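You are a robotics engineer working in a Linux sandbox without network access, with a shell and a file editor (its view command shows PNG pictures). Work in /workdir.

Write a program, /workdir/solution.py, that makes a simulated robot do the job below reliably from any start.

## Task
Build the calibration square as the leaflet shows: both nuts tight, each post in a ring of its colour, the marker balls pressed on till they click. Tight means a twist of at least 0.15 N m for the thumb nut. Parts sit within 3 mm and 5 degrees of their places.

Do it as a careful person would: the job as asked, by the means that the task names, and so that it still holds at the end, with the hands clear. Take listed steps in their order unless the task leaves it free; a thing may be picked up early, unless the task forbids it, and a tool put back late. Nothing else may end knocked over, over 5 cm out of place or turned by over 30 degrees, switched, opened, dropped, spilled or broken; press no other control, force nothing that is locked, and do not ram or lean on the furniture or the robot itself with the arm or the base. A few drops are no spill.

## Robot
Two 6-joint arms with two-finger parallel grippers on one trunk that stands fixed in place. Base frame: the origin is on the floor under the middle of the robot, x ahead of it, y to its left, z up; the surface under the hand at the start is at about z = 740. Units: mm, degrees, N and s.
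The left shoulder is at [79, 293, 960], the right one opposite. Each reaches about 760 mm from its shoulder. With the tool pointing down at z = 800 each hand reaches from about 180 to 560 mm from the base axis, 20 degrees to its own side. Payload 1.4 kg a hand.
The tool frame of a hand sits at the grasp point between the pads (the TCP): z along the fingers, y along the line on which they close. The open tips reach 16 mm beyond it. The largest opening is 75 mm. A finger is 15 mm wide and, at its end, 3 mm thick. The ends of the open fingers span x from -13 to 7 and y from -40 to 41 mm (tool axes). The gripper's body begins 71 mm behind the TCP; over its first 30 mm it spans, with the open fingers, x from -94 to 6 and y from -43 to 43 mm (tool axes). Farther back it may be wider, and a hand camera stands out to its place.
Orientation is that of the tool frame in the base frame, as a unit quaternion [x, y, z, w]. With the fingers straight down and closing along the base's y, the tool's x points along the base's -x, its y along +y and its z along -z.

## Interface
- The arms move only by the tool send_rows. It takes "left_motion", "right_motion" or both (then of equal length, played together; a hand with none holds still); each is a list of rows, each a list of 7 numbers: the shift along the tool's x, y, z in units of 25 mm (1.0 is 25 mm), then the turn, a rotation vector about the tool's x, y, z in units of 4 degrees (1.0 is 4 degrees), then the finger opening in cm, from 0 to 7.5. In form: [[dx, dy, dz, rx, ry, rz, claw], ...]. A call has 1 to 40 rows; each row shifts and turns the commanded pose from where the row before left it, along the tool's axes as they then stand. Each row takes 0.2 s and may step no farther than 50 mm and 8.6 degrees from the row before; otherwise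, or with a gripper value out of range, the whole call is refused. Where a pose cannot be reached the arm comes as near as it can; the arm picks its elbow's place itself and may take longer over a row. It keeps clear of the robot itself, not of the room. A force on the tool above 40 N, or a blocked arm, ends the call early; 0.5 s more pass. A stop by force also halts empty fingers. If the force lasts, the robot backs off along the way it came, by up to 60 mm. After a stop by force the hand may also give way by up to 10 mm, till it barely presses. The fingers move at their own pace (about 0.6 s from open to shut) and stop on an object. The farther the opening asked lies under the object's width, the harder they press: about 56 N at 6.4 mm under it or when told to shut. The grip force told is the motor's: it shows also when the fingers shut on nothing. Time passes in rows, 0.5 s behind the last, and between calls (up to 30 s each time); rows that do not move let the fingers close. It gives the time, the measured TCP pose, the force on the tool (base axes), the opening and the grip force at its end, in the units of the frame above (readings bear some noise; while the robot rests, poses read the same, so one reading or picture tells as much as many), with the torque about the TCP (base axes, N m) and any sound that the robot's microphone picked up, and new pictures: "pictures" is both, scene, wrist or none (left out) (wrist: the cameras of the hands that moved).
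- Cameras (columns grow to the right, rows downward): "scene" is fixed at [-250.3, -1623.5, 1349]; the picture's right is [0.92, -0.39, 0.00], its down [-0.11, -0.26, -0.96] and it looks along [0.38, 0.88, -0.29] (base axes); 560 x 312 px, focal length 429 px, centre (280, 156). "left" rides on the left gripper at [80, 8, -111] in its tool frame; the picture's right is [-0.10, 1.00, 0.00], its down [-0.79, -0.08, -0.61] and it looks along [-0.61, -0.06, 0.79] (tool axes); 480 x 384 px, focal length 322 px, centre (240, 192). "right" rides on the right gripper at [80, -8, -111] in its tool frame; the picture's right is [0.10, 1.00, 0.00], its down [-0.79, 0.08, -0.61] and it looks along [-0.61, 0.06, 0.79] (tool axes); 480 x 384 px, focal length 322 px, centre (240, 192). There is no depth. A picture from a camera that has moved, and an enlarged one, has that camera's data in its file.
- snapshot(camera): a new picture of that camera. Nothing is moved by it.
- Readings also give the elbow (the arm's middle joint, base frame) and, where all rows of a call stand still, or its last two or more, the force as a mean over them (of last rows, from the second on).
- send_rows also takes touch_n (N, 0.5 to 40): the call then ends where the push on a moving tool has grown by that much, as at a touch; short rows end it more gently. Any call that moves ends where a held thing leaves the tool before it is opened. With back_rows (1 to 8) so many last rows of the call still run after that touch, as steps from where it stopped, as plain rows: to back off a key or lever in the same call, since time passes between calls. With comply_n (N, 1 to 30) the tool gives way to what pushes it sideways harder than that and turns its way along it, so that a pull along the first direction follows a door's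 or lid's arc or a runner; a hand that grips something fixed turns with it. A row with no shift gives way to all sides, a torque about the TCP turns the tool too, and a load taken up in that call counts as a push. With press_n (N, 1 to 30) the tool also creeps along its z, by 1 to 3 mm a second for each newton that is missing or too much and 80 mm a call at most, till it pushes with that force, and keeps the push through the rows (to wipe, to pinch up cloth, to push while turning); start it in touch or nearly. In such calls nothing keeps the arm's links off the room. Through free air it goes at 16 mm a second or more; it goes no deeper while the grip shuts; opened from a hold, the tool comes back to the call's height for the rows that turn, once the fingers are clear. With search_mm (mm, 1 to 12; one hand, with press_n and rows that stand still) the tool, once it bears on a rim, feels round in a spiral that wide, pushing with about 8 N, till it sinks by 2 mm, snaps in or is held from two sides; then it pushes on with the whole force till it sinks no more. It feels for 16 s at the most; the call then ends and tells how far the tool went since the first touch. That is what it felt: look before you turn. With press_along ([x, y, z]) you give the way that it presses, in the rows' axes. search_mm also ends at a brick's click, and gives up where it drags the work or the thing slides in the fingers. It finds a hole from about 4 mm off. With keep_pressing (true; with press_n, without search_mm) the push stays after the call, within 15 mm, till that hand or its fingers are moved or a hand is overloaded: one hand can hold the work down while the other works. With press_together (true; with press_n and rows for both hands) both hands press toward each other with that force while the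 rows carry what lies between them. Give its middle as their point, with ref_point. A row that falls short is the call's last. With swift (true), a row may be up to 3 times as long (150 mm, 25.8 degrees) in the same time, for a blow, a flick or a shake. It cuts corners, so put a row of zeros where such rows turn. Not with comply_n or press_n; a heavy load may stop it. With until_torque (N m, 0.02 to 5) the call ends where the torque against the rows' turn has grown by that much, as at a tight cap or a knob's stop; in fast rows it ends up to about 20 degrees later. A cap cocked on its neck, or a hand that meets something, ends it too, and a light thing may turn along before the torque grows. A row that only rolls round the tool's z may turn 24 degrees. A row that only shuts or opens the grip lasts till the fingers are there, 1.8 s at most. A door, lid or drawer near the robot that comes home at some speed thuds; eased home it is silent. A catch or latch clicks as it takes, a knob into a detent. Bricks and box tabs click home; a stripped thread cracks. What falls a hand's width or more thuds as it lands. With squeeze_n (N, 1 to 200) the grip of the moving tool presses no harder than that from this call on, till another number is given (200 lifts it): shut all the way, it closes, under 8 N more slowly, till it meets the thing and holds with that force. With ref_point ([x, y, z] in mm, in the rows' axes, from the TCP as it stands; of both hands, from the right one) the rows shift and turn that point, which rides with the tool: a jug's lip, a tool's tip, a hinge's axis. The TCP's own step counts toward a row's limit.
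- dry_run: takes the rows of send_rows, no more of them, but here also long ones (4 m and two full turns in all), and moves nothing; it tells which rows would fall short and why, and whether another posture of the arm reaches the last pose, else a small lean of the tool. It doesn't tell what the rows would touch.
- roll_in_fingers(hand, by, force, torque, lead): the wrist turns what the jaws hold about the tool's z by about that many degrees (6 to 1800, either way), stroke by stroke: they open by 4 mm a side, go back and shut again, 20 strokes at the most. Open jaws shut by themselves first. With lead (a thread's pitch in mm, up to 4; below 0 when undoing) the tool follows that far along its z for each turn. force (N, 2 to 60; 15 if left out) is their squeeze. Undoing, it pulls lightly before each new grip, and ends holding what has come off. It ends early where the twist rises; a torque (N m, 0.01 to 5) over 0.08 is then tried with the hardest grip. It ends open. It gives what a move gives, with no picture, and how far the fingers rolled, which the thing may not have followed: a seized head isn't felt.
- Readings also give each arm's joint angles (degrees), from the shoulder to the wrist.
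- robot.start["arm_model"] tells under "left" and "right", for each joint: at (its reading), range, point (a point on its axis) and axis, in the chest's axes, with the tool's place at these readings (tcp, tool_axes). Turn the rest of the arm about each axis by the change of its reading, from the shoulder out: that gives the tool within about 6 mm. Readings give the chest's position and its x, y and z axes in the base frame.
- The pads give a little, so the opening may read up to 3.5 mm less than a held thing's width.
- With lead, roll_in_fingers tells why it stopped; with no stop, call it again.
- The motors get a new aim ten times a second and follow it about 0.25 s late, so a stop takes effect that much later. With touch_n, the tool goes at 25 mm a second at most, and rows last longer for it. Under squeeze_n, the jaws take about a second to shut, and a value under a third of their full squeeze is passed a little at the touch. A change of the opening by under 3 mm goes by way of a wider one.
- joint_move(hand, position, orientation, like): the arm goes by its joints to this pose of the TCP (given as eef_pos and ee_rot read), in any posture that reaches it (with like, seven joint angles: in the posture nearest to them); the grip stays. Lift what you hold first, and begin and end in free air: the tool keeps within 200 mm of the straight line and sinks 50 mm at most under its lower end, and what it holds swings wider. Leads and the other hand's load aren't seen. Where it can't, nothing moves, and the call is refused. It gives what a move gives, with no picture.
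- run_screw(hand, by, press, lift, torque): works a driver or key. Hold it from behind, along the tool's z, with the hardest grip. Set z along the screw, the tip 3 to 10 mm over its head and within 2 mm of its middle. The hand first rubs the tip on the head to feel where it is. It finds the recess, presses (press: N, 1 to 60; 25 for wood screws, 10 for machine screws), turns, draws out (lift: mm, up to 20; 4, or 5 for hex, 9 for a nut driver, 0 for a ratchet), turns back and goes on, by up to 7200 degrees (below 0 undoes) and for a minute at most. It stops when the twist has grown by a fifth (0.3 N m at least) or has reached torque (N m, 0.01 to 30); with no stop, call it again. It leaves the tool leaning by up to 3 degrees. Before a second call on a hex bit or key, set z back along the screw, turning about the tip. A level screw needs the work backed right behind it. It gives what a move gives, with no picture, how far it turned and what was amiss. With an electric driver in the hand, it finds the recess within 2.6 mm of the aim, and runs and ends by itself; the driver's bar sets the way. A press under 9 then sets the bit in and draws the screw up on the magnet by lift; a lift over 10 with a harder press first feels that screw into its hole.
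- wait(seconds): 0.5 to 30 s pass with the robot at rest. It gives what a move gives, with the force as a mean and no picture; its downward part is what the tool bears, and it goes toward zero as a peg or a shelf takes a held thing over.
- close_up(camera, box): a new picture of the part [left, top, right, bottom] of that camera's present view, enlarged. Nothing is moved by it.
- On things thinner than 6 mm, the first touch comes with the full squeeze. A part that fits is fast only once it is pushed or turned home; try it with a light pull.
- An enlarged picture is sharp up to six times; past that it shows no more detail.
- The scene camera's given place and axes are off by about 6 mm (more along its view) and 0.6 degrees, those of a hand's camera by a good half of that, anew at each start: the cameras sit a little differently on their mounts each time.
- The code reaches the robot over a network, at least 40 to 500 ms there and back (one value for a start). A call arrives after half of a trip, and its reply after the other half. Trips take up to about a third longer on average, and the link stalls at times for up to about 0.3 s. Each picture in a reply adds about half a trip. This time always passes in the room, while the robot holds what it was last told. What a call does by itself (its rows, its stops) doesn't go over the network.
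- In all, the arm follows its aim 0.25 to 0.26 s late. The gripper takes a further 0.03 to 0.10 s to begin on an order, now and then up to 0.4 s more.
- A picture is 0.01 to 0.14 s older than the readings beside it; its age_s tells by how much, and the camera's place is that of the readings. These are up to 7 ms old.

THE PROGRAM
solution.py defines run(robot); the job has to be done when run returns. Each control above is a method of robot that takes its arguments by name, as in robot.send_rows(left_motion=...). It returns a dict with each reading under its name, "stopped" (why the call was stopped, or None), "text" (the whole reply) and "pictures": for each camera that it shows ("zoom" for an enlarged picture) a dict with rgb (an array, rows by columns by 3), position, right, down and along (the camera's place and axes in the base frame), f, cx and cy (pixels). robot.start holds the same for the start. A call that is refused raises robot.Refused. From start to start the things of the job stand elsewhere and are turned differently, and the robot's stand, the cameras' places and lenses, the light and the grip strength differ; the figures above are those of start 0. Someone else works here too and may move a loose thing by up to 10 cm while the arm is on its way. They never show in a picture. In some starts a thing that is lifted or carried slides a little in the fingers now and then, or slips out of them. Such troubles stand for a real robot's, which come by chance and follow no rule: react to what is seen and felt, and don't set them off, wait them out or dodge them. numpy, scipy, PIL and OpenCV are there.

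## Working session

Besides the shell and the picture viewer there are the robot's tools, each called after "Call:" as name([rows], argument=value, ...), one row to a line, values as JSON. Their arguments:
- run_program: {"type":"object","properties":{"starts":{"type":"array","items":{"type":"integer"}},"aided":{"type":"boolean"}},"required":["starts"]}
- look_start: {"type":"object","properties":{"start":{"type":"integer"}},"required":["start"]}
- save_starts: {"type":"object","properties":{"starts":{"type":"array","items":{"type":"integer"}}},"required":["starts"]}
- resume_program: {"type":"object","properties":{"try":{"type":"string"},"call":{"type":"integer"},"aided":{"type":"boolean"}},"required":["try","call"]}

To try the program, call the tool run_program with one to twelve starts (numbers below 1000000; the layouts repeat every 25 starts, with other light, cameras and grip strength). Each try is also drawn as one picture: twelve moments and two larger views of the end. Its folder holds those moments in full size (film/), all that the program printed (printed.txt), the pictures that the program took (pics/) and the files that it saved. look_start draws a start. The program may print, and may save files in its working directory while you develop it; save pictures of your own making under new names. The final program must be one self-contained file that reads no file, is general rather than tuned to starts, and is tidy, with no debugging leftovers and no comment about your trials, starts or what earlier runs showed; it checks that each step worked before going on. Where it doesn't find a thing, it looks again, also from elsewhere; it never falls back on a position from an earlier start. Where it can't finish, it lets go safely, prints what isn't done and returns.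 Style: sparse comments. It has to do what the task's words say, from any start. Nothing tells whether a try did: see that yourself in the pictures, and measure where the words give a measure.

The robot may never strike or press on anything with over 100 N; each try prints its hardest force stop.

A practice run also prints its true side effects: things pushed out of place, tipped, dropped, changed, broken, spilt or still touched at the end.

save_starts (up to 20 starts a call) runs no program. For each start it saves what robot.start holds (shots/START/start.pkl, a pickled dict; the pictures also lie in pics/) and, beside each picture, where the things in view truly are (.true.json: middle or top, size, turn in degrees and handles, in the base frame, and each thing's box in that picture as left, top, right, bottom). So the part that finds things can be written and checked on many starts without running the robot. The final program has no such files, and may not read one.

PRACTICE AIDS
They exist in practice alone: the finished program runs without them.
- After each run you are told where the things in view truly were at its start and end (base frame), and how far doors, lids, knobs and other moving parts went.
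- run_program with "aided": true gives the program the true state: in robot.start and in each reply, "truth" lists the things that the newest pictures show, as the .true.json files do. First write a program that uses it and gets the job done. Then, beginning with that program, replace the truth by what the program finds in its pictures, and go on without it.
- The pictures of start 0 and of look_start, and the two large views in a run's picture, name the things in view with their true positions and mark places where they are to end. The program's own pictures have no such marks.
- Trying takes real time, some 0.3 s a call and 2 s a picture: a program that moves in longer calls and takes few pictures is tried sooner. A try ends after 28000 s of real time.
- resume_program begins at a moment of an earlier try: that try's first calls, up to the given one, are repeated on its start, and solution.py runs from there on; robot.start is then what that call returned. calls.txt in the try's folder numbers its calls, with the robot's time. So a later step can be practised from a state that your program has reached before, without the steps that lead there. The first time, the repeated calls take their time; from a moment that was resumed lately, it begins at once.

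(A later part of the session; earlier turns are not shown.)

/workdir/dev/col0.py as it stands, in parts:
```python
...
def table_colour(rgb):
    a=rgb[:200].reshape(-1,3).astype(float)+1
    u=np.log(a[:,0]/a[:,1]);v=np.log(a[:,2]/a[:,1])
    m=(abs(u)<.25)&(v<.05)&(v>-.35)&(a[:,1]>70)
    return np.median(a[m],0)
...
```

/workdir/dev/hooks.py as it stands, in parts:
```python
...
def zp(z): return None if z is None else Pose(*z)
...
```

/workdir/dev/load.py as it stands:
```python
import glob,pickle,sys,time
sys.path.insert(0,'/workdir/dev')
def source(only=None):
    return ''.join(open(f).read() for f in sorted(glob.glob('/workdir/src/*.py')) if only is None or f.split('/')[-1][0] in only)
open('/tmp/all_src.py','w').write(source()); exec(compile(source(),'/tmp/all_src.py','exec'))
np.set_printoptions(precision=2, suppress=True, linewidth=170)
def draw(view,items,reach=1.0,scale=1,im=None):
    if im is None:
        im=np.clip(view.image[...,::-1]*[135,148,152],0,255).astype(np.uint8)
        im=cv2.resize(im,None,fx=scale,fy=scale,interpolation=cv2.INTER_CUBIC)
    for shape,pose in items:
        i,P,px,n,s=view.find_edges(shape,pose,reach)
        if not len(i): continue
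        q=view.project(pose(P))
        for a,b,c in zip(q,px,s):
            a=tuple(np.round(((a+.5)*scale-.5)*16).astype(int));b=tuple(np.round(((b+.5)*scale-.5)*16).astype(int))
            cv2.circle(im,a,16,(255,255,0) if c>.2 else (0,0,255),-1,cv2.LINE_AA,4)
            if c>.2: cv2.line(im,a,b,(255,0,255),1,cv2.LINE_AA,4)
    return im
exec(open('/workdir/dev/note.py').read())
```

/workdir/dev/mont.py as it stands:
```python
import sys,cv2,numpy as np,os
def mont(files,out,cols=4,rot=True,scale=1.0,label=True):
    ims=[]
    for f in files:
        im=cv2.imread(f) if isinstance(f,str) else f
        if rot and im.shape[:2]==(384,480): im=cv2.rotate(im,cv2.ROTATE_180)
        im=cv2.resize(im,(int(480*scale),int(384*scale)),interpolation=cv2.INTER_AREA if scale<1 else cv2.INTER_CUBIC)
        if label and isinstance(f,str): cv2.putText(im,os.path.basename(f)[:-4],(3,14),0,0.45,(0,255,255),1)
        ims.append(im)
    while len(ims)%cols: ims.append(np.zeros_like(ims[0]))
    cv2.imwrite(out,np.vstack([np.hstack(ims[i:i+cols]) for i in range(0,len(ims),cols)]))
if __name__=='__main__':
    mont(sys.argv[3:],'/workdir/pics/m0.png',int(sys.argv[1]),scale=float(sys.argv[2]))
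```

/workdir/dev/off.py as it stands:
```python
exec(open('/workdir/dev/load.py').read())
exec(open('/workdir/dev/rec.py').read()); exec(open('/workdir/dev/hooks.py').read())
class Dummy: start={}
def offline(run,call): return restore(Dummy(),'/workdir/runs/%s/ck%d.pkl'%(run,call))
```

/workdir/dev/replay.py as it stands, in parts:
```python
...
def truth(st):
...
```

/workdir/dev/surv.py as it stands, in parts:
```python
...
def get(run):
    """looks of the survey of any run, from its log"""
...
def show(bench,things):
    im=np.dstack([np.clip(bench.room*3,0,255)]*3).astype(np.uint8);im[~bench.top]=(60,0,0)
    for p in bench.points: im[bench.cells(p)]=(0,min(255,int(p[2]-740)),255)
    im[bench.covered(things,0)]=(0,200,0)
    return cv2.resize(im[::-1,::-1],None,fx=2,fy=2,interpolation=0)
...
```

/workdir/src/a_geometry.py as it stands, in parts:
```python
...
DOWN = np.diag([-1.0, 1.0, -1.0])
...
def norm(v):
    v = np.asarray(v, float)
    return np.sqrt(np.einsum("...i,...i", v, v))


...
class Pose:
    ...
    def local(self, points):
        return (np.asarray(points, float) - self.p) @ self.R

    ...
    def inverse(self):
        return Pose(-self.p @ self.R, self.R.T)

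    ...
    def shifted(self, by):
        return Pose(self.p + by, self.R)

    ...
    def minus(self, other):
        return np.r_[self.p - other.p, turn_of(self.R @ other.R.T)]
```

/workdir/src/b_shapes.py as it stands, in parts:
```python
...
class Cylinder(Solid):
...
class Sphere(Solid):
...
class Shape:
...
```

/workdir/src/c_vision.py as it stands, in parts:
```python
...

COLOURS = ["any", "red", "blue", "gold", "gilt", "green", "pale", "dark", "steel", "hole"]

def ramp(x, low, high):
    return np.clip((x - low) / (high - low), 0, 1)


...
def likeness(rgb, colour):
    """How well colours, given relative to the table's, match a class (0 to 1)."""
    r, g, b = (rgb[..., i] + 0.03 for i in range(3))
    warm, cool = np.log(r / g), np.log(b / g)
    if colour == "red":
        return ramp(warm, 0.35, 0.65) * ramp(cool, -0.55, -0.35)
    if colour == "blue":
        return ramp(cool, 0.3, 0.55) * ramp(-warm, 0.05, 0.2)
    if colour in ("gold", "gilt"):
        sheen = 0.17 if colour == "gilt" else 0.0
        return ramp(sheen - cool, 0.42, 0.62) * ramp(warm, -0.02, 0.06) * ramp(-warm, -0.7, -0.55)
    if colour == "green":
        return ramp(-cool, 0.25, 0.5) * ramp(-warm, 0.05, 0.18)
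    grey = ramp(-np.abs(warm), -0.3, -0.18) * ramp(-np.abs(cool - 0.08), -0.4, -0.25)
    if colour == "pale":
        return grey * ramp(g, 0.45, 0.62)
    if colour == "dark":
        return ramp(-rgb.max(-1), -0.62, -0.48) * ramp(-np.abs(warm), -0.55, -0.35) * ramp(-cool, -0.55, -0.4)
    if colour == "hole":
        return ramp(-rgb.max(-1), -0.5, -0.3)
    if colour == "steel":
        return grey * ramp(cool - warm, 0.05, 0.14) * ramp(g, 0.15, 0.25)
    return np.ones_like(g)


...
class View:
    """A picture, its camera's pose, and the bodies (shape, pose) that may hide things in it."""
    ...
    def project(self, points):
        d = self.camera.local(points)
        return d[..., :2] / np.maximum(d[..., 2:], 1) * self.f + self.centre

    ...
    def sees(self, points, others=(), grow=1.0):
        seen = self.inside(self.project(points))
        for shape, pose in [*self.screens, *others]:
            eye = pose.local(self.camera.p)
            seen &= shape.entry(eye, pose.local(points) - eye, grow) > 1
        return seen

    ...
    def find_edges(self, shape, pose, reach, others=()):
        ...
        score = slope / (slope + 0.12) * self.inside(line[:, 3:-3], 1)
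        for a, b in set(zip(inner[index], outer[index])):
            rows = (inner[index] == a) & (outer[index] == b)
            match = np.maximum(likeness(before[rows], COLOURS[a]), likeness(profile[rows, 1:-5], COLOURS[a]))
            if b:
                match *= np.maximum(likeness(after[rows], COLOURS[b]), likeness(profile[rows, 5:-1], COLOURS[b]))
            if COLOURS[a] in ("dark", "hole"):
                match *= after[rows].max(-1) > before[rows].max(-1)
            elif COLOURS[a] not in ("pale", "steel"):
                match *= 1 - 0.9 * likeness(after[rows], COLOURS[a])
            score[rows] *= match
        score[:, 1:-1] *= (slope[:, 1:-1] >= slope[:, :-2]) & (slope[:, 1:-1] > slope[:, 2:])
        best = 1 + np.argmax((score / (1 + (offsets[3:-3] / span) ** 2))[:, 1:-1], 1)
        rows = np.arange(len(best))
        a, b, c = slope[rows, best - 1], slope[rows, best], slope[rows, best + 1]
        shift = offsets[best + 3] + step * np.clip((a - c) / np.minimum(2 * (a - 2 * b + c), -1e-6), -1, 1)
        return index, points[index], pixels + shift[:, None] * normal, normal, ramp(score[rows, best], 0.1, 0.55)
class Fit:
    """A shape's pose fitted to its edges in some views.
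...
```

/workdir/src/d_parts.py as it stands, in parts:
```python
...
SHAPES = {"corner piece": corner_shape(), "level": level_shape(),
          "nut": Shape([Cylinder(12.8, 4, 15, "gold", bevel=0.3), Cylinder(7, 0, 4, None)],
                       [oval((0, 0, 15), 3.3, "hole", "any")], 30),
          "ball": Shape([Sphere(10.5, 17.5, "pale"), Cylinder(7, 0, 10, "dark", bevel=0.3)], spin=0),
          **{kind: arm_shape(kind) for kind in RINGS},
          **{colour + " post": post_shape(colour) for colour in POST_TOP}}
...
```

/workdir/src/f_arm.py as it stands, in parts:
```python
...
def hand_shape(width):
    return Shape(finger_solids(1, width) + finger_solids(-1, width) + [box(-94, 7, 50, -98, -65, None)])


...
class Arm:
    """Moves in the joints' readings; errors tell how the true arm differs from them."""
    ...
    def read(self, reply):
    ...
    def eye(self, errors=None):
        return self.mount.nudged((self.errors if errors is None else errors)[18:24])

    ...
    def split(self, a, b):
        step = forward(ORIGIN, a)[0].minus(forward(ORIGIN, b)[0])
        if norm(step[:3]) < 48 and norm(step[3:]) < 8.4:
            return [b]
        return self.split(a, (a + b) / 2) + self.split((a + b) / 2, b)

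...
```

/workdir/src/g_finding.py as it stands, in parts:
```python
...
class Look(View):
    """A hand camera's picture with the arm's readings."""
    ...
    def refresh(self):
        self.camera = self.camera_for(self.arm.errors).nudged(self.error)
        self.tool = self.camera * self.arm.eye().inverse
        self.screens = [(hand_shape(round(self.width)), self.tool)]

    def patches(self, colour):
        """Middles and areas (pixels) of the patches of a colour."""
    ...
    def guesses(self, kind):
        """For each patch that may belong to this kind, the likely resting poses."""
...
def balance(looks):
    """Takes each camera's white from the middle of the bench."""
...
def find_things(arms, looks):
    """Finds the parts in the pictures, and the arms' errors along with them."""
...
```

View /workdir/pics/m0.png

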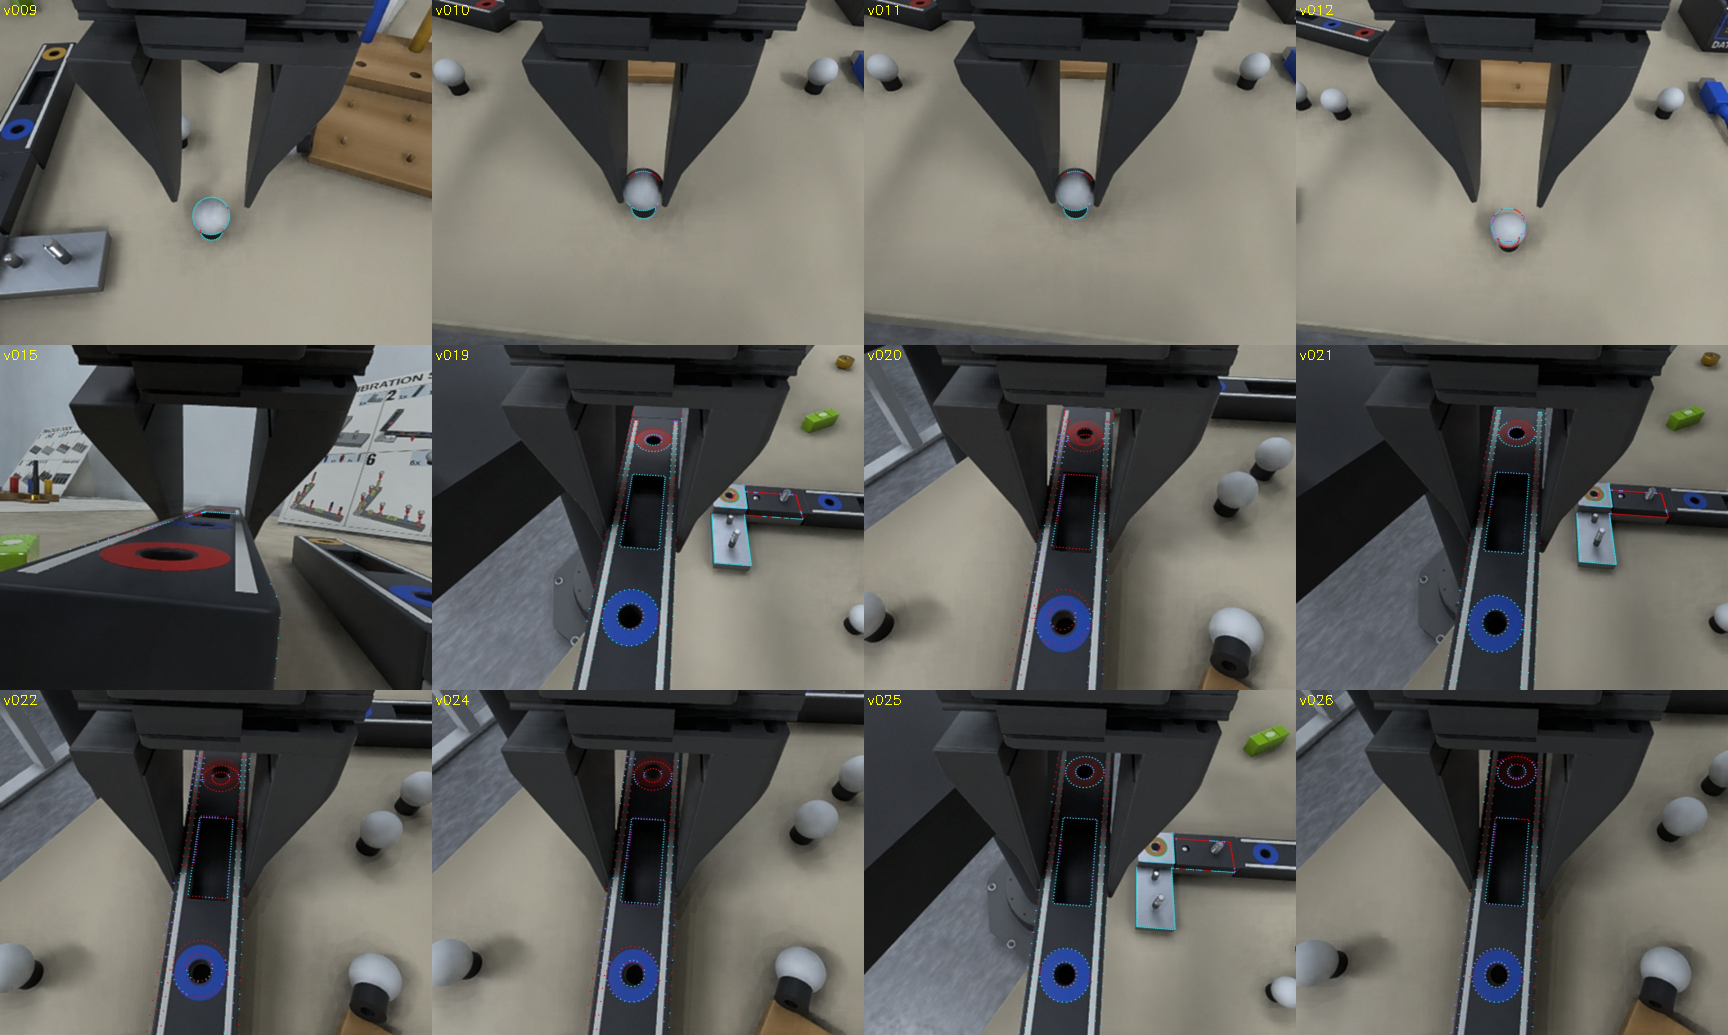

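```bash
cd /workdir && cat dev/replay.py dev/surv.py; ls runs/029_start1/pics | wc -l
```

```text
from load import *
import json,os
def load_log(run):
    d=f'/workdir/runs/{run}';log=pickle.load(open(d+'/log.pkl','rb'));files={}
    for f in sorted(glob.glob(d+'/pics/*.png'),key=lambda f:int(os.path.basename(f).split('_')[0])): files.setdefault(f.split('_')[-1][:-4],[]).append(f)
    for name,args,r in log:
        for k,p in r['pictures'].items(): p['file']=files[k].pop(0) if files.get(k) else None
    return log
def fill(r):
    r=dict(r);r['pictures']={k:{**p,'rgb':cv2.imread(p['file'])[...,::-1].copy()} for k,p in r['pictures'].items()}
    for p in r['pictures'].values():
        if int(p['rgb'].astype(np.int64).sum())!=p['sum']: print('picture differs',p['file'])
    return r
class Done(BaseException): pass
class Replay:
    class Refused(Exception): pass
    def __init__(s,run,stop=None): s.log=load_log(run);s.start=fill(s.log[0][2]);s.i=0;s.stop=stop or len(s.log)-1
    def __getattr__(s,name):
        def call(**args):
            if s.i>=s.stop: raise Done()
            s.i+=1;n,a,r=s.log[s.i]
            assert n==name,(s.i,n,name)
            return fill(r)
        return call
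NAMES={'spirit level':'level','thumb nut':'nut','marker ball':'ball','tall gold post':'gold post','medium blue post':'blue post','short red post':'red post'}
def truth(st):
    out=[]
    for k in('scene','left','right'):
        for t in json.load(open(f'/workdir/shots/{st%25}/pics/000_{k}.true.json'))['things']:
            k=NAMES.get(t['name'],t['name'])
            if k not in SHAPES: continue
            off={'corner piece':(28,28),'long arm':(143.5,0),'short arm':(116,0)}.get(k,(0,0))
            P=Pose.flat(*t['centre'][:2],t['yaw'],t['foot_top_z'][0])*Pose((-off[0],-off[1],0))
            if not any(a==k and norm(Q.p-P.p)<3 for a,Q in out): out.append((k,P))
    return out
from replay import *
from mont import mont
from det1 import report
def get(run):
    """looks of the survey of any run, from its log"""
    log=load_log(run)
    class R: start=fill(log[0][2])
    arms={s:Arm(R,s) for s in('left','right')};looks=[]
    for name,args,r in log[1:]:
        if name!='send_rows': continue
        side='left' if 'left_motion' in args else 'right';arm=arms[side];q0=arm.q;arm.read(r);arm.slack=np.sign(arm.q[0]-q0[0]) if abs(arm.q[0]-q0[0])>.3 else arm.slack
        if side in r['pictures']: looks.append(Look(arm,fill(r)['pictures'][side]))
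        if len(looks)==24: break
    return list(arms.values()),looks
def show(bench,things):
    im=np.dstack([np.clip(bench.room*3,0,255)]*3).astype(np.uint8);im[~bench.top]=(60,0,0)
    for p in bench.points: im[bench.cells(p)]=(0,min(255,int(p[2]-740)),255)
    im[bench.covered(things,0)]=(0,200,0)
    return cv2.resize(im[::-1,::-1],None,fx=2,fy=2,interpolation=0)
if __name__=='__main__':
    for run in sys.argv[1:]:
        arms,looks=get(run);t0=time.time();balance(looks);things=find_things(arms,looks);t1=time.time();bench=Bench(looks,things)
        print(run,'%.0f %.1f'%(t1-t0,time.time()-t1),len(bench.points));report(int(run.split('start')[1]),things)
        cv2.imwrite(f'/tmp/b_{run}.png',show(bench,things))
        for t in things: t.sightings=[]
        pickle.dump(([a.errors for a in arms],[(t.kind,t.pose.p,t.pose.R) for t in things],bench.__dict__),open(f'/workdir/dev/cache_{run.split("start")[1]}.pkl','wb'))
54
```

```bash
cd /workdir/dev && export OMP_NUM_THREADS=1 && sed -i "s/Look(arm,fill(r)\['pictures'\]\[side\])/Look(arm,fill(r))/" surv.py && cat > /tmp/a.py <<'E'
import sys;sys.path.insert(0,'/workdir/dev')
from surv import *
arms,looks=get('029_start1');balance(looks)
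things=find_things(arms,looks); print(len(things))
P=[p for k,p in truth(1) if k=='corner piece'][0].shifted([3,2,0])
ims=[]
for i,l in enumerate(looks):
    l.refresh()
    if l.sees(P(np.array([[0,0,20.]])))[0]:
        f=Fit([l],SHAPES['corner piece'],P,[10,10,3,1,1,8],6); g=[p for ps in l.guesses('corner piece') for p in ps]
        px=l.project(P([0,0,20])); near=[(round(a),) for m,a in l.patches('gilt') if norm(m-px)<25]
        print(i,round(f.support,2),f.count,round(f.shown,2),[(p.p.round(),round(p.yaw)) for p in g],near, round(270*(l.f/l.camera.local(P.p)[2])**2))
        ims.append(cv2.rotate(draw(l,[(SHAPES['corner piece'],f.pose)]),cv2.ROTATE_180))
mont(ims,'/workdir/pics/m0.png',4,rot=False,scale=0.8)
E
python /tmp/a.py
```

```text
Traceback (most recent call last):
  File "/tmp/a.py", line 3, in <module>
    arms,looks=get('029_start1');balance(looks)
               ~~~^^^^^^^^^^^^^^
  File "/workdir/dev/surv.py", line 6, in get
    log=load_log(run)
  File "/workdir/dev/replay.py", line 4, in load_log
    d=f'/workdir/runs/{run}';log=pickle.load(open(d+'/log.pkl','rb'));files={}
                                             ~~~~^^^^^^^^^^^^^^^^^^^
FileNotFoundError: [Errno 2] No such file or directory: '/workdir/runs/029_start1/log.pkl'
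```

View /workdir/pics/m0.png

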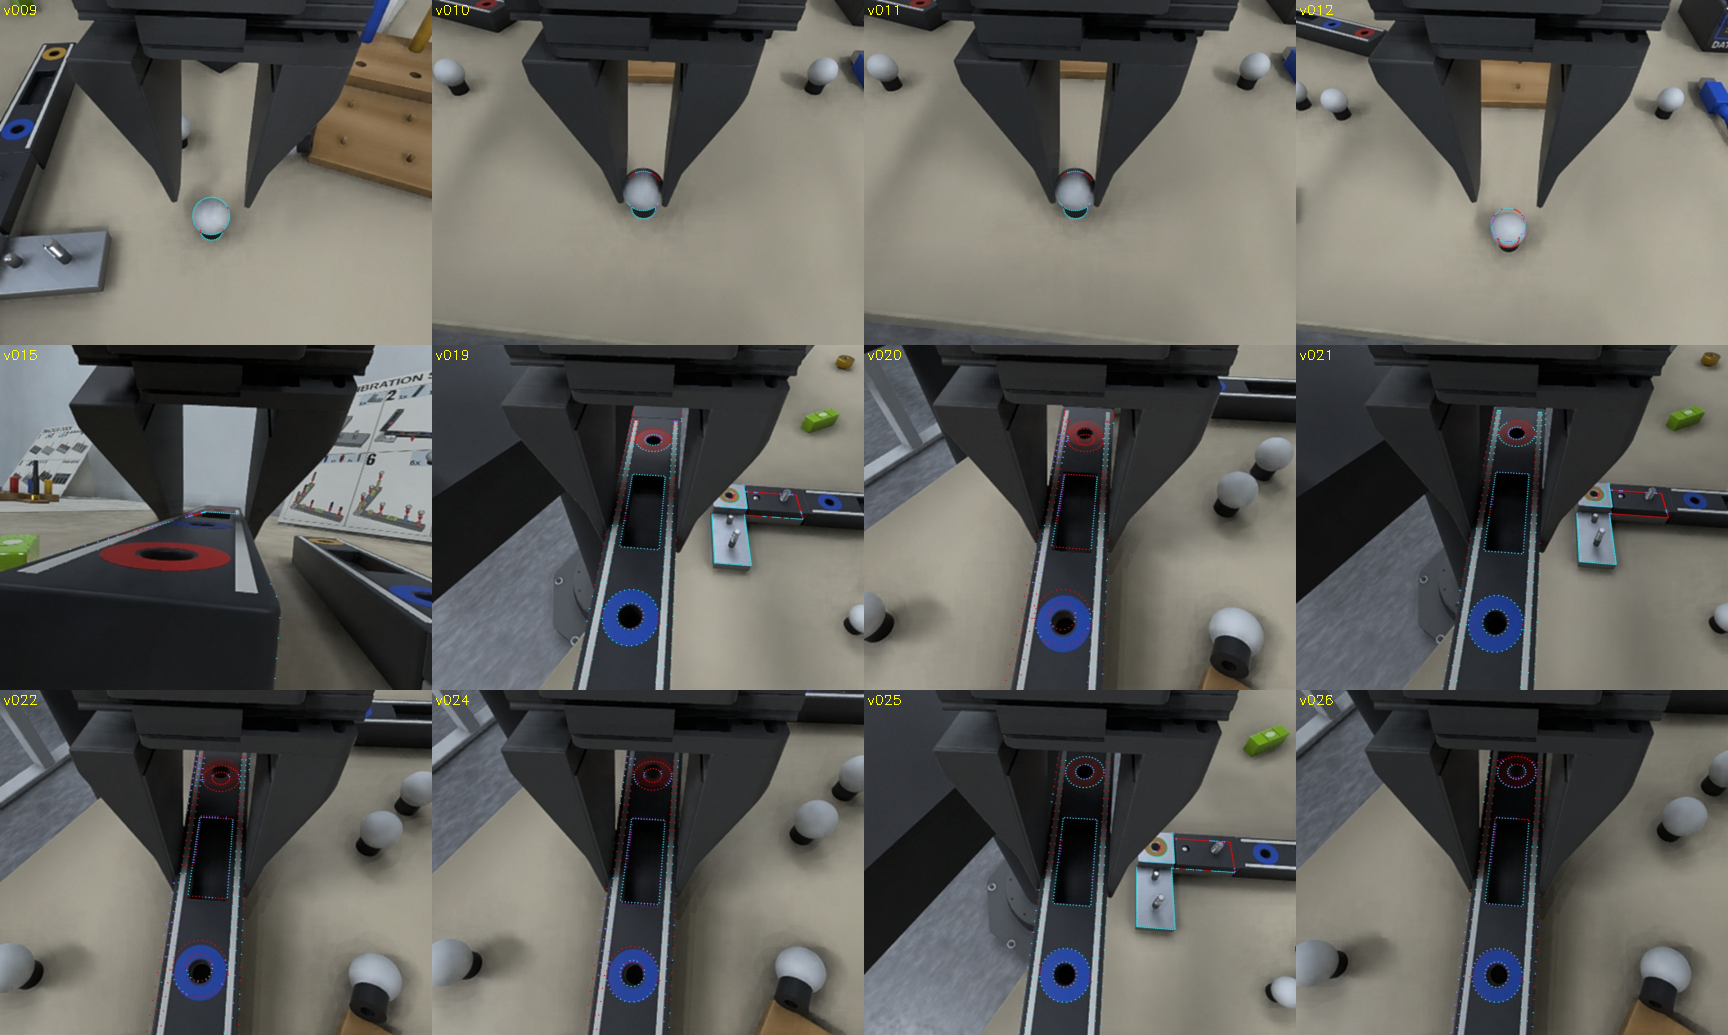

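```bash
cd /workdir/dev && export OMP_NUM_THREADS=1 && ls ../runs/029_start1/pics | head -12 | tr '\n' ' '; cat ../runs/029_start1/pics/$(ls ../runs/029_start1/pics | grep json | sed -n 6p) | tr -d ' \n' | cut -c1-600
```

```text
000_left.json 000_left.png 000_right.json 000_right.png 000_scene.json 000_scene.png 004_left.json 004_left.png 005_left.json 005_left.png 007_left.json 007_left.png {"position":[468.7,408.1,1093.3],"right":[0.964,-0.0828,0.2529],"down":[-0.1114,-0.9887,0.1011],"along":[0.2416,-0.1256,-0.9622],"f":322.2,"cx":240.0,"cy":192.0,"age_s":0.03}
```

```bash
cd /workdir/dev && export OMP_NUM_THREADS=1 && python - <<'E'
s=open('surv.py').read()
a=s.index('def get(run)');b=s.index('def show(')
s=s[:a]+'''def pic(f):
    p=json.load(open(f[:-3]+'json'));p['rgb']=cv2.imread(f)[...,::-1].copy();return p
def get(run):
    """looks of the survey of any run, from its pictures"""
    d=f'/workdir/runs/{run}/pics/';start=pickle.load(open('/workdir/shots/0/start.pkl','rb'))
    class R: pass
    R.start=start;arms={s:Arm(R,s) for s in('left','right')};looks=[]
    for s,a in arms.items(): a.white=table_colour(pic(d+f'000_{s}.png')['rgb']);a.width=0
    for f in sorted(glob.glob(d+'*.png'),key=lambda f:int(os.path.basename(f).split('_')[0]))[3:27]:
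        side=f.split('_')[-1][:-4];arm=arms[side];p=pic(f);q0=arm.q
        cam=Pose(p['position'],Rotation.from_matrix(np.array([p['right'],p['down'],p['along']]).T).as_matrix())
        arm.q=inverse(arm.base,cam*arm.mount.inverse);arm.slack=np.sign(arm.q[0]-q0[0]) if abs(arm.q[0]-q0[0])>.3 else arm.slack
        looks.append(Look(arm,{'pictures':{side:p}}))
    return list(arms.values()),looks
'''+s[b:]
open('surv.py','w').write(s)
E
python /tmp/a.py
```

```text
18
3 0.51 65 0.4 [(array([346.,  13., 740.]), 36)] [] 122
6 0.89 278 1.0 [(array([346.,  13., 740.]), 12)] [] 185
22 0.99 293 0.9 [] [(22,), (19,)] 186
23 0.93 300 1.0 [(array([320., 222., 740.]), -44)] [] 212
```

View /workdir/pics/m0.png

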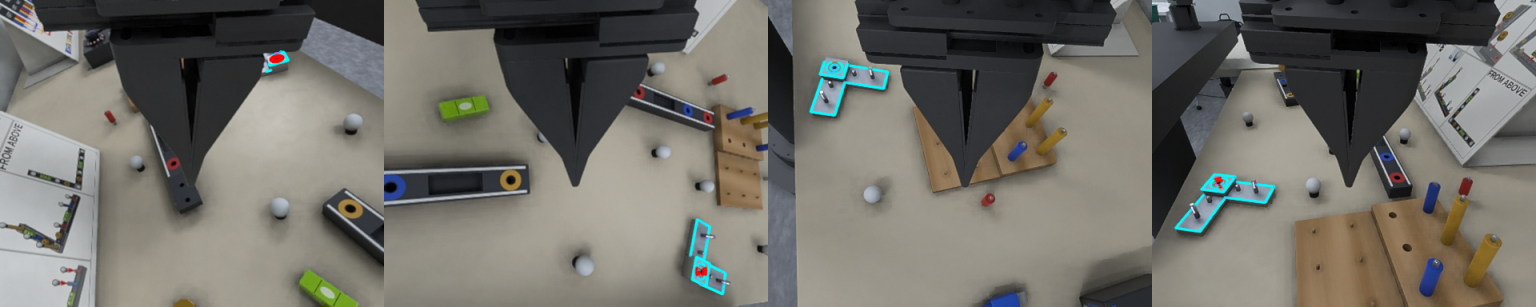

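```bash
cd /workdir/dev && export OMP_NUM_THREADS=1 && cat > /tmp/a.py <<'E'
import sys;sys.path.insert(0,'/workdir/dev')
from surv import *
arms,looks=get('029_start1');balance(looks)
ims=[]
for i,(x,y) in ((6,(397,340)),(22,(52,86)),(23,(82,227))):
    l=looks[i]; im=np.clip(l.image[::-1,::-1,::-1]*l.arm.white[::-1],0,255).astype(np.uint8)
    im=np.pad(im,((60,60),(60,60),(0,0)))[y+12:y+108,x:x+120]; ims.append(im)
    r=l.image[::-1,::-1]; print(r[y,x-9:x+10:3].round(2).tolist(), l.arm.white)
mont(ims,'/workdir/pics/m0.png',3,rot=False,scale=1)
E
python /tmp/a.py
```

```text
[[1.0099999904632568, 1.100000023841858, 1.3200000524520874], [1.0, 0.9200000166893005, 0.8299999833106995], [0.7099999785423279, 0.6299999952316284, 0.5199999809265137], [0.18000000715255737, 0.18000000715255737, 0.20999999344348907], [0.9800000190734863, 0.8999999761581421, 0.7900000214576721], [1.0199999809265137, 1.0499999523162842, 1.159999966621399], [0.7400000095367432, 0.8100000023841858, 0.9800000190734863]] [138.5  130.9  116.35]
[[0.6700000166893005, 0.6700000166893005, 0.6700000166893005], [0.6700000166893005, 0.6700000166893005, 0.6800000071525574], [0.6899999976158142, 0.6899999976158142, 0.699999988079071], [0.699999988079071, 0.699999988079071, 0.7099999785423279], [0.6899999976158142, 0.6899999976158142, 0.699999988079071], [0.6899999976158142, 0.699999988079071, 0.699999988079071], [0.6800000071525574, 0.6899999976158142, 0.699999988079071]] [139.56 136.62 122.06]
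[[1.0, 1.0399999618530273, 1.1699999570846558], [0.949999988079071, 0.8100000023841858, 0.5799999833106995], [1.0099999904632568, 0.9399999976158142, 0.8500000238418579], [0.20000000298023224, 0.20999999344348907, 0.2199999988079071], [0.10999999940395355, 0.11999999731779099, 0.15000000596046448], [1.059999942779541, 1.0, 0.949999988079071], [1.0299999713897705, 0.8700000047683716, 0.5199999809265137]] [139.56 136.62 122.06]
```

View /workdir/pics/m0.png

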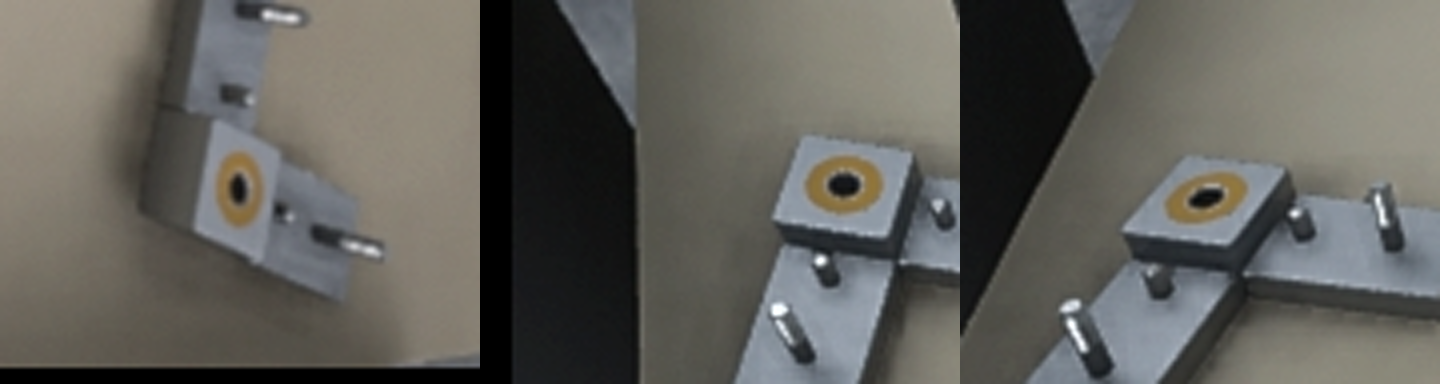

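```bash
cd /workdir/dev && export OMP_NUM_THREADS=1 && python - <<'E'
s=open('/workdir/src/c_vision.py').read()
s=s.replace('''    if colour in ("gold", "gilt"):
        sheen = 0.17 if colour == "gilt" else 0.0
        return ramp(sheen - cool, 0.42, 0.62) * ramp(warm, -0.02, 0.06) * ramp(-warm, -0.7, -0.55)
''','''    if colour in ("gold", "gilt"):
        yellow = ramp(-cool, 0.42, 0.62) if colour == "gold" else ramp(warm - cool, 0.1, 0.24) * ramp(-cool, 0.03, 0.1)
        return yellow * ramp(warm, -0.02, 0.05) * ramp(-warm, -0.7, -0.55)
''')
s=s.replace('''        return grey * ramp(g, 0.45, 0.62)
''','''        return grey * ramp(g, 0.45, 0.62)
    if colour == "grey":
        return grey * ramp(g, 0.16, 0.24)
''').replace('"pale", "dark", "steel", "hole"]','"pale", "grey", "dark", "steel", "hole"]').replace('not in ("pale", "steel")','not in ("pale", "grey", "steel")')
open('/workdir/src/c_vision.py','w').write(s)
open('/workdir/dev/off.py','a').write('''
from mont import mont
def vload(run,n):
    side,rgb,white,f,c,cam,tool,width,items=pickle.load(open('/workdir/runs/%s/v%03d.pkl'%(run,n),'rb'))
    v=View({'rgb':rgb,'f':f,'cx':c[0]+.5,'cy':c[1]+.5},zp(cam),white,[(hand_shape(round(width)),zp(tool))]);v.tool=zp(tool);v.width=width
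    return v,[(k[0],zp(p)) for k,p in items]
def crop(v,items,point,half=48,scale=5,reach=1.0):
    im=draw(v,items,reach,scale);x,y=np.round(v.project(point)*scale).astype(int);h=half*scale;w=h*5//4
    return cv2.rotate(np.pad(im,((h,h),(w,w),(0,0)))[y:y+2*h,x:x+2*w],cv2.ROTATE_180)
''')
E
python surv.py 029_start1 029_start4
cat > /tmp/a.py <<'E'
import sys;sys.path.insert(0,'/workdir/dev')
exec(open('/workdir/dev/off.py').read())
ims=[]
v,it=vload('029_start4',10)
pose=v.tool*Pose((0.75,0,9),DOWN)*Pose((0,0,-17.5))
for col in ('pale','grey'):
  S=Shape([Sphere(10.5, 17.5, col), Cylinder(7, 0, 10, "dark", bevel=0.3)], spin=0)
  for reach,sp in ((2.5,.7),(5,5),(9,9)):
    f=Fit([v],S,pose,[sp,.7,sp,.3,max(1,2*sp),.7],reach,frame=v.tool.R); print(col,reach,np.kron(np.eye(2),v.tool.R.T)@(f.pose*Pose(S.middle)).minus(pose*Pose(S.middle)),f.support,f.count,f.spread)
    ims.append(crop(v,[(S,f.pose)],pose(S.middle),40,5))
mont(ims,'/workdir/pics/m0.png',3,rot=False,scale=1)
E
python /tmp/a.py
```

```text
029_start1 61 0.7 4050
 off [ 5.57 -0.46  0.16] rms [0.61 0.5  0.66]
    corner piece 1 [(4,)]
    long arm 1 [(4,)]
    short arm 1 [(8,)]
    nut 2 [(8,), (6,)]
    level 2 [(8,), (5,)]
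    red post 2 [(7,), (3,)]
    blue post 2 [(7,), (6,)]
    gold post 2 [(6,), (4,)]
    ball 6 [(9, 404, -23, 740), (8,), (7,), (6, 263, -83, 740), (5, 379, -303, 740), (4,)]
029_start4 66 0.4 4638
 off [-1.06  0.97  0.37] rms [1.12 3.3  3.58]
    corner piece 1 [(7,)]
    long arm 1 [(8,)]
    short arm 1 [(4,)]
    nut 2 [(6,), (6,)]
    level 2 [(7,), (5,)]
    red post 2 [(6, 645, -376, 741), (6,)]
    blue post 2 [(8,), (5,)]
    gold post 2 [(8,), (6,)]
    ball 6 [(9, 404, -134, 740), (9,), (8,), (8,), (6, 432, -429, 741), (6,)]
pale 2.5 [-0.29 -0.25 -0.12  0.01 -0.27  0.  ] 0.6349206349206349 40 [0.38 0.13 0.6  0.29 0.69 0.7 ]
pale 5 [-0.92 -0.18  0.95  0.01 -0.17  0.  ] 0.6349206349206349 40 [1.77 0.25 3.01 0.28 0.88 0.7 ]
pale 9 [-5.92  0.5  10.1   0.01  1.22 -0.  ] 0.7692307692307693 50 [1.56 0.23 2.48 0.29 1.05 0.7 ]
grey 2.5 [-0.29 -0.23 -0.14  0.02 -0.26  0.  ] 0.9206349206349206 58 [0.37 0.11 0.55 0.28 0.69 0.7 ]
grey 5 [-0.5  -0.21  0.17  0.02 -0.27  0.  ] 0.9206349206349206 58 [1.12 0.17 1.68 0.28 0.82 0.7 ]
grey 9 [-0.54 -0.2   0.23  0.02 -0.26  0.  ] 0.9206349206349206 58 [1.19 0.18 1.78 0.28 0.83 0.7 ]
```

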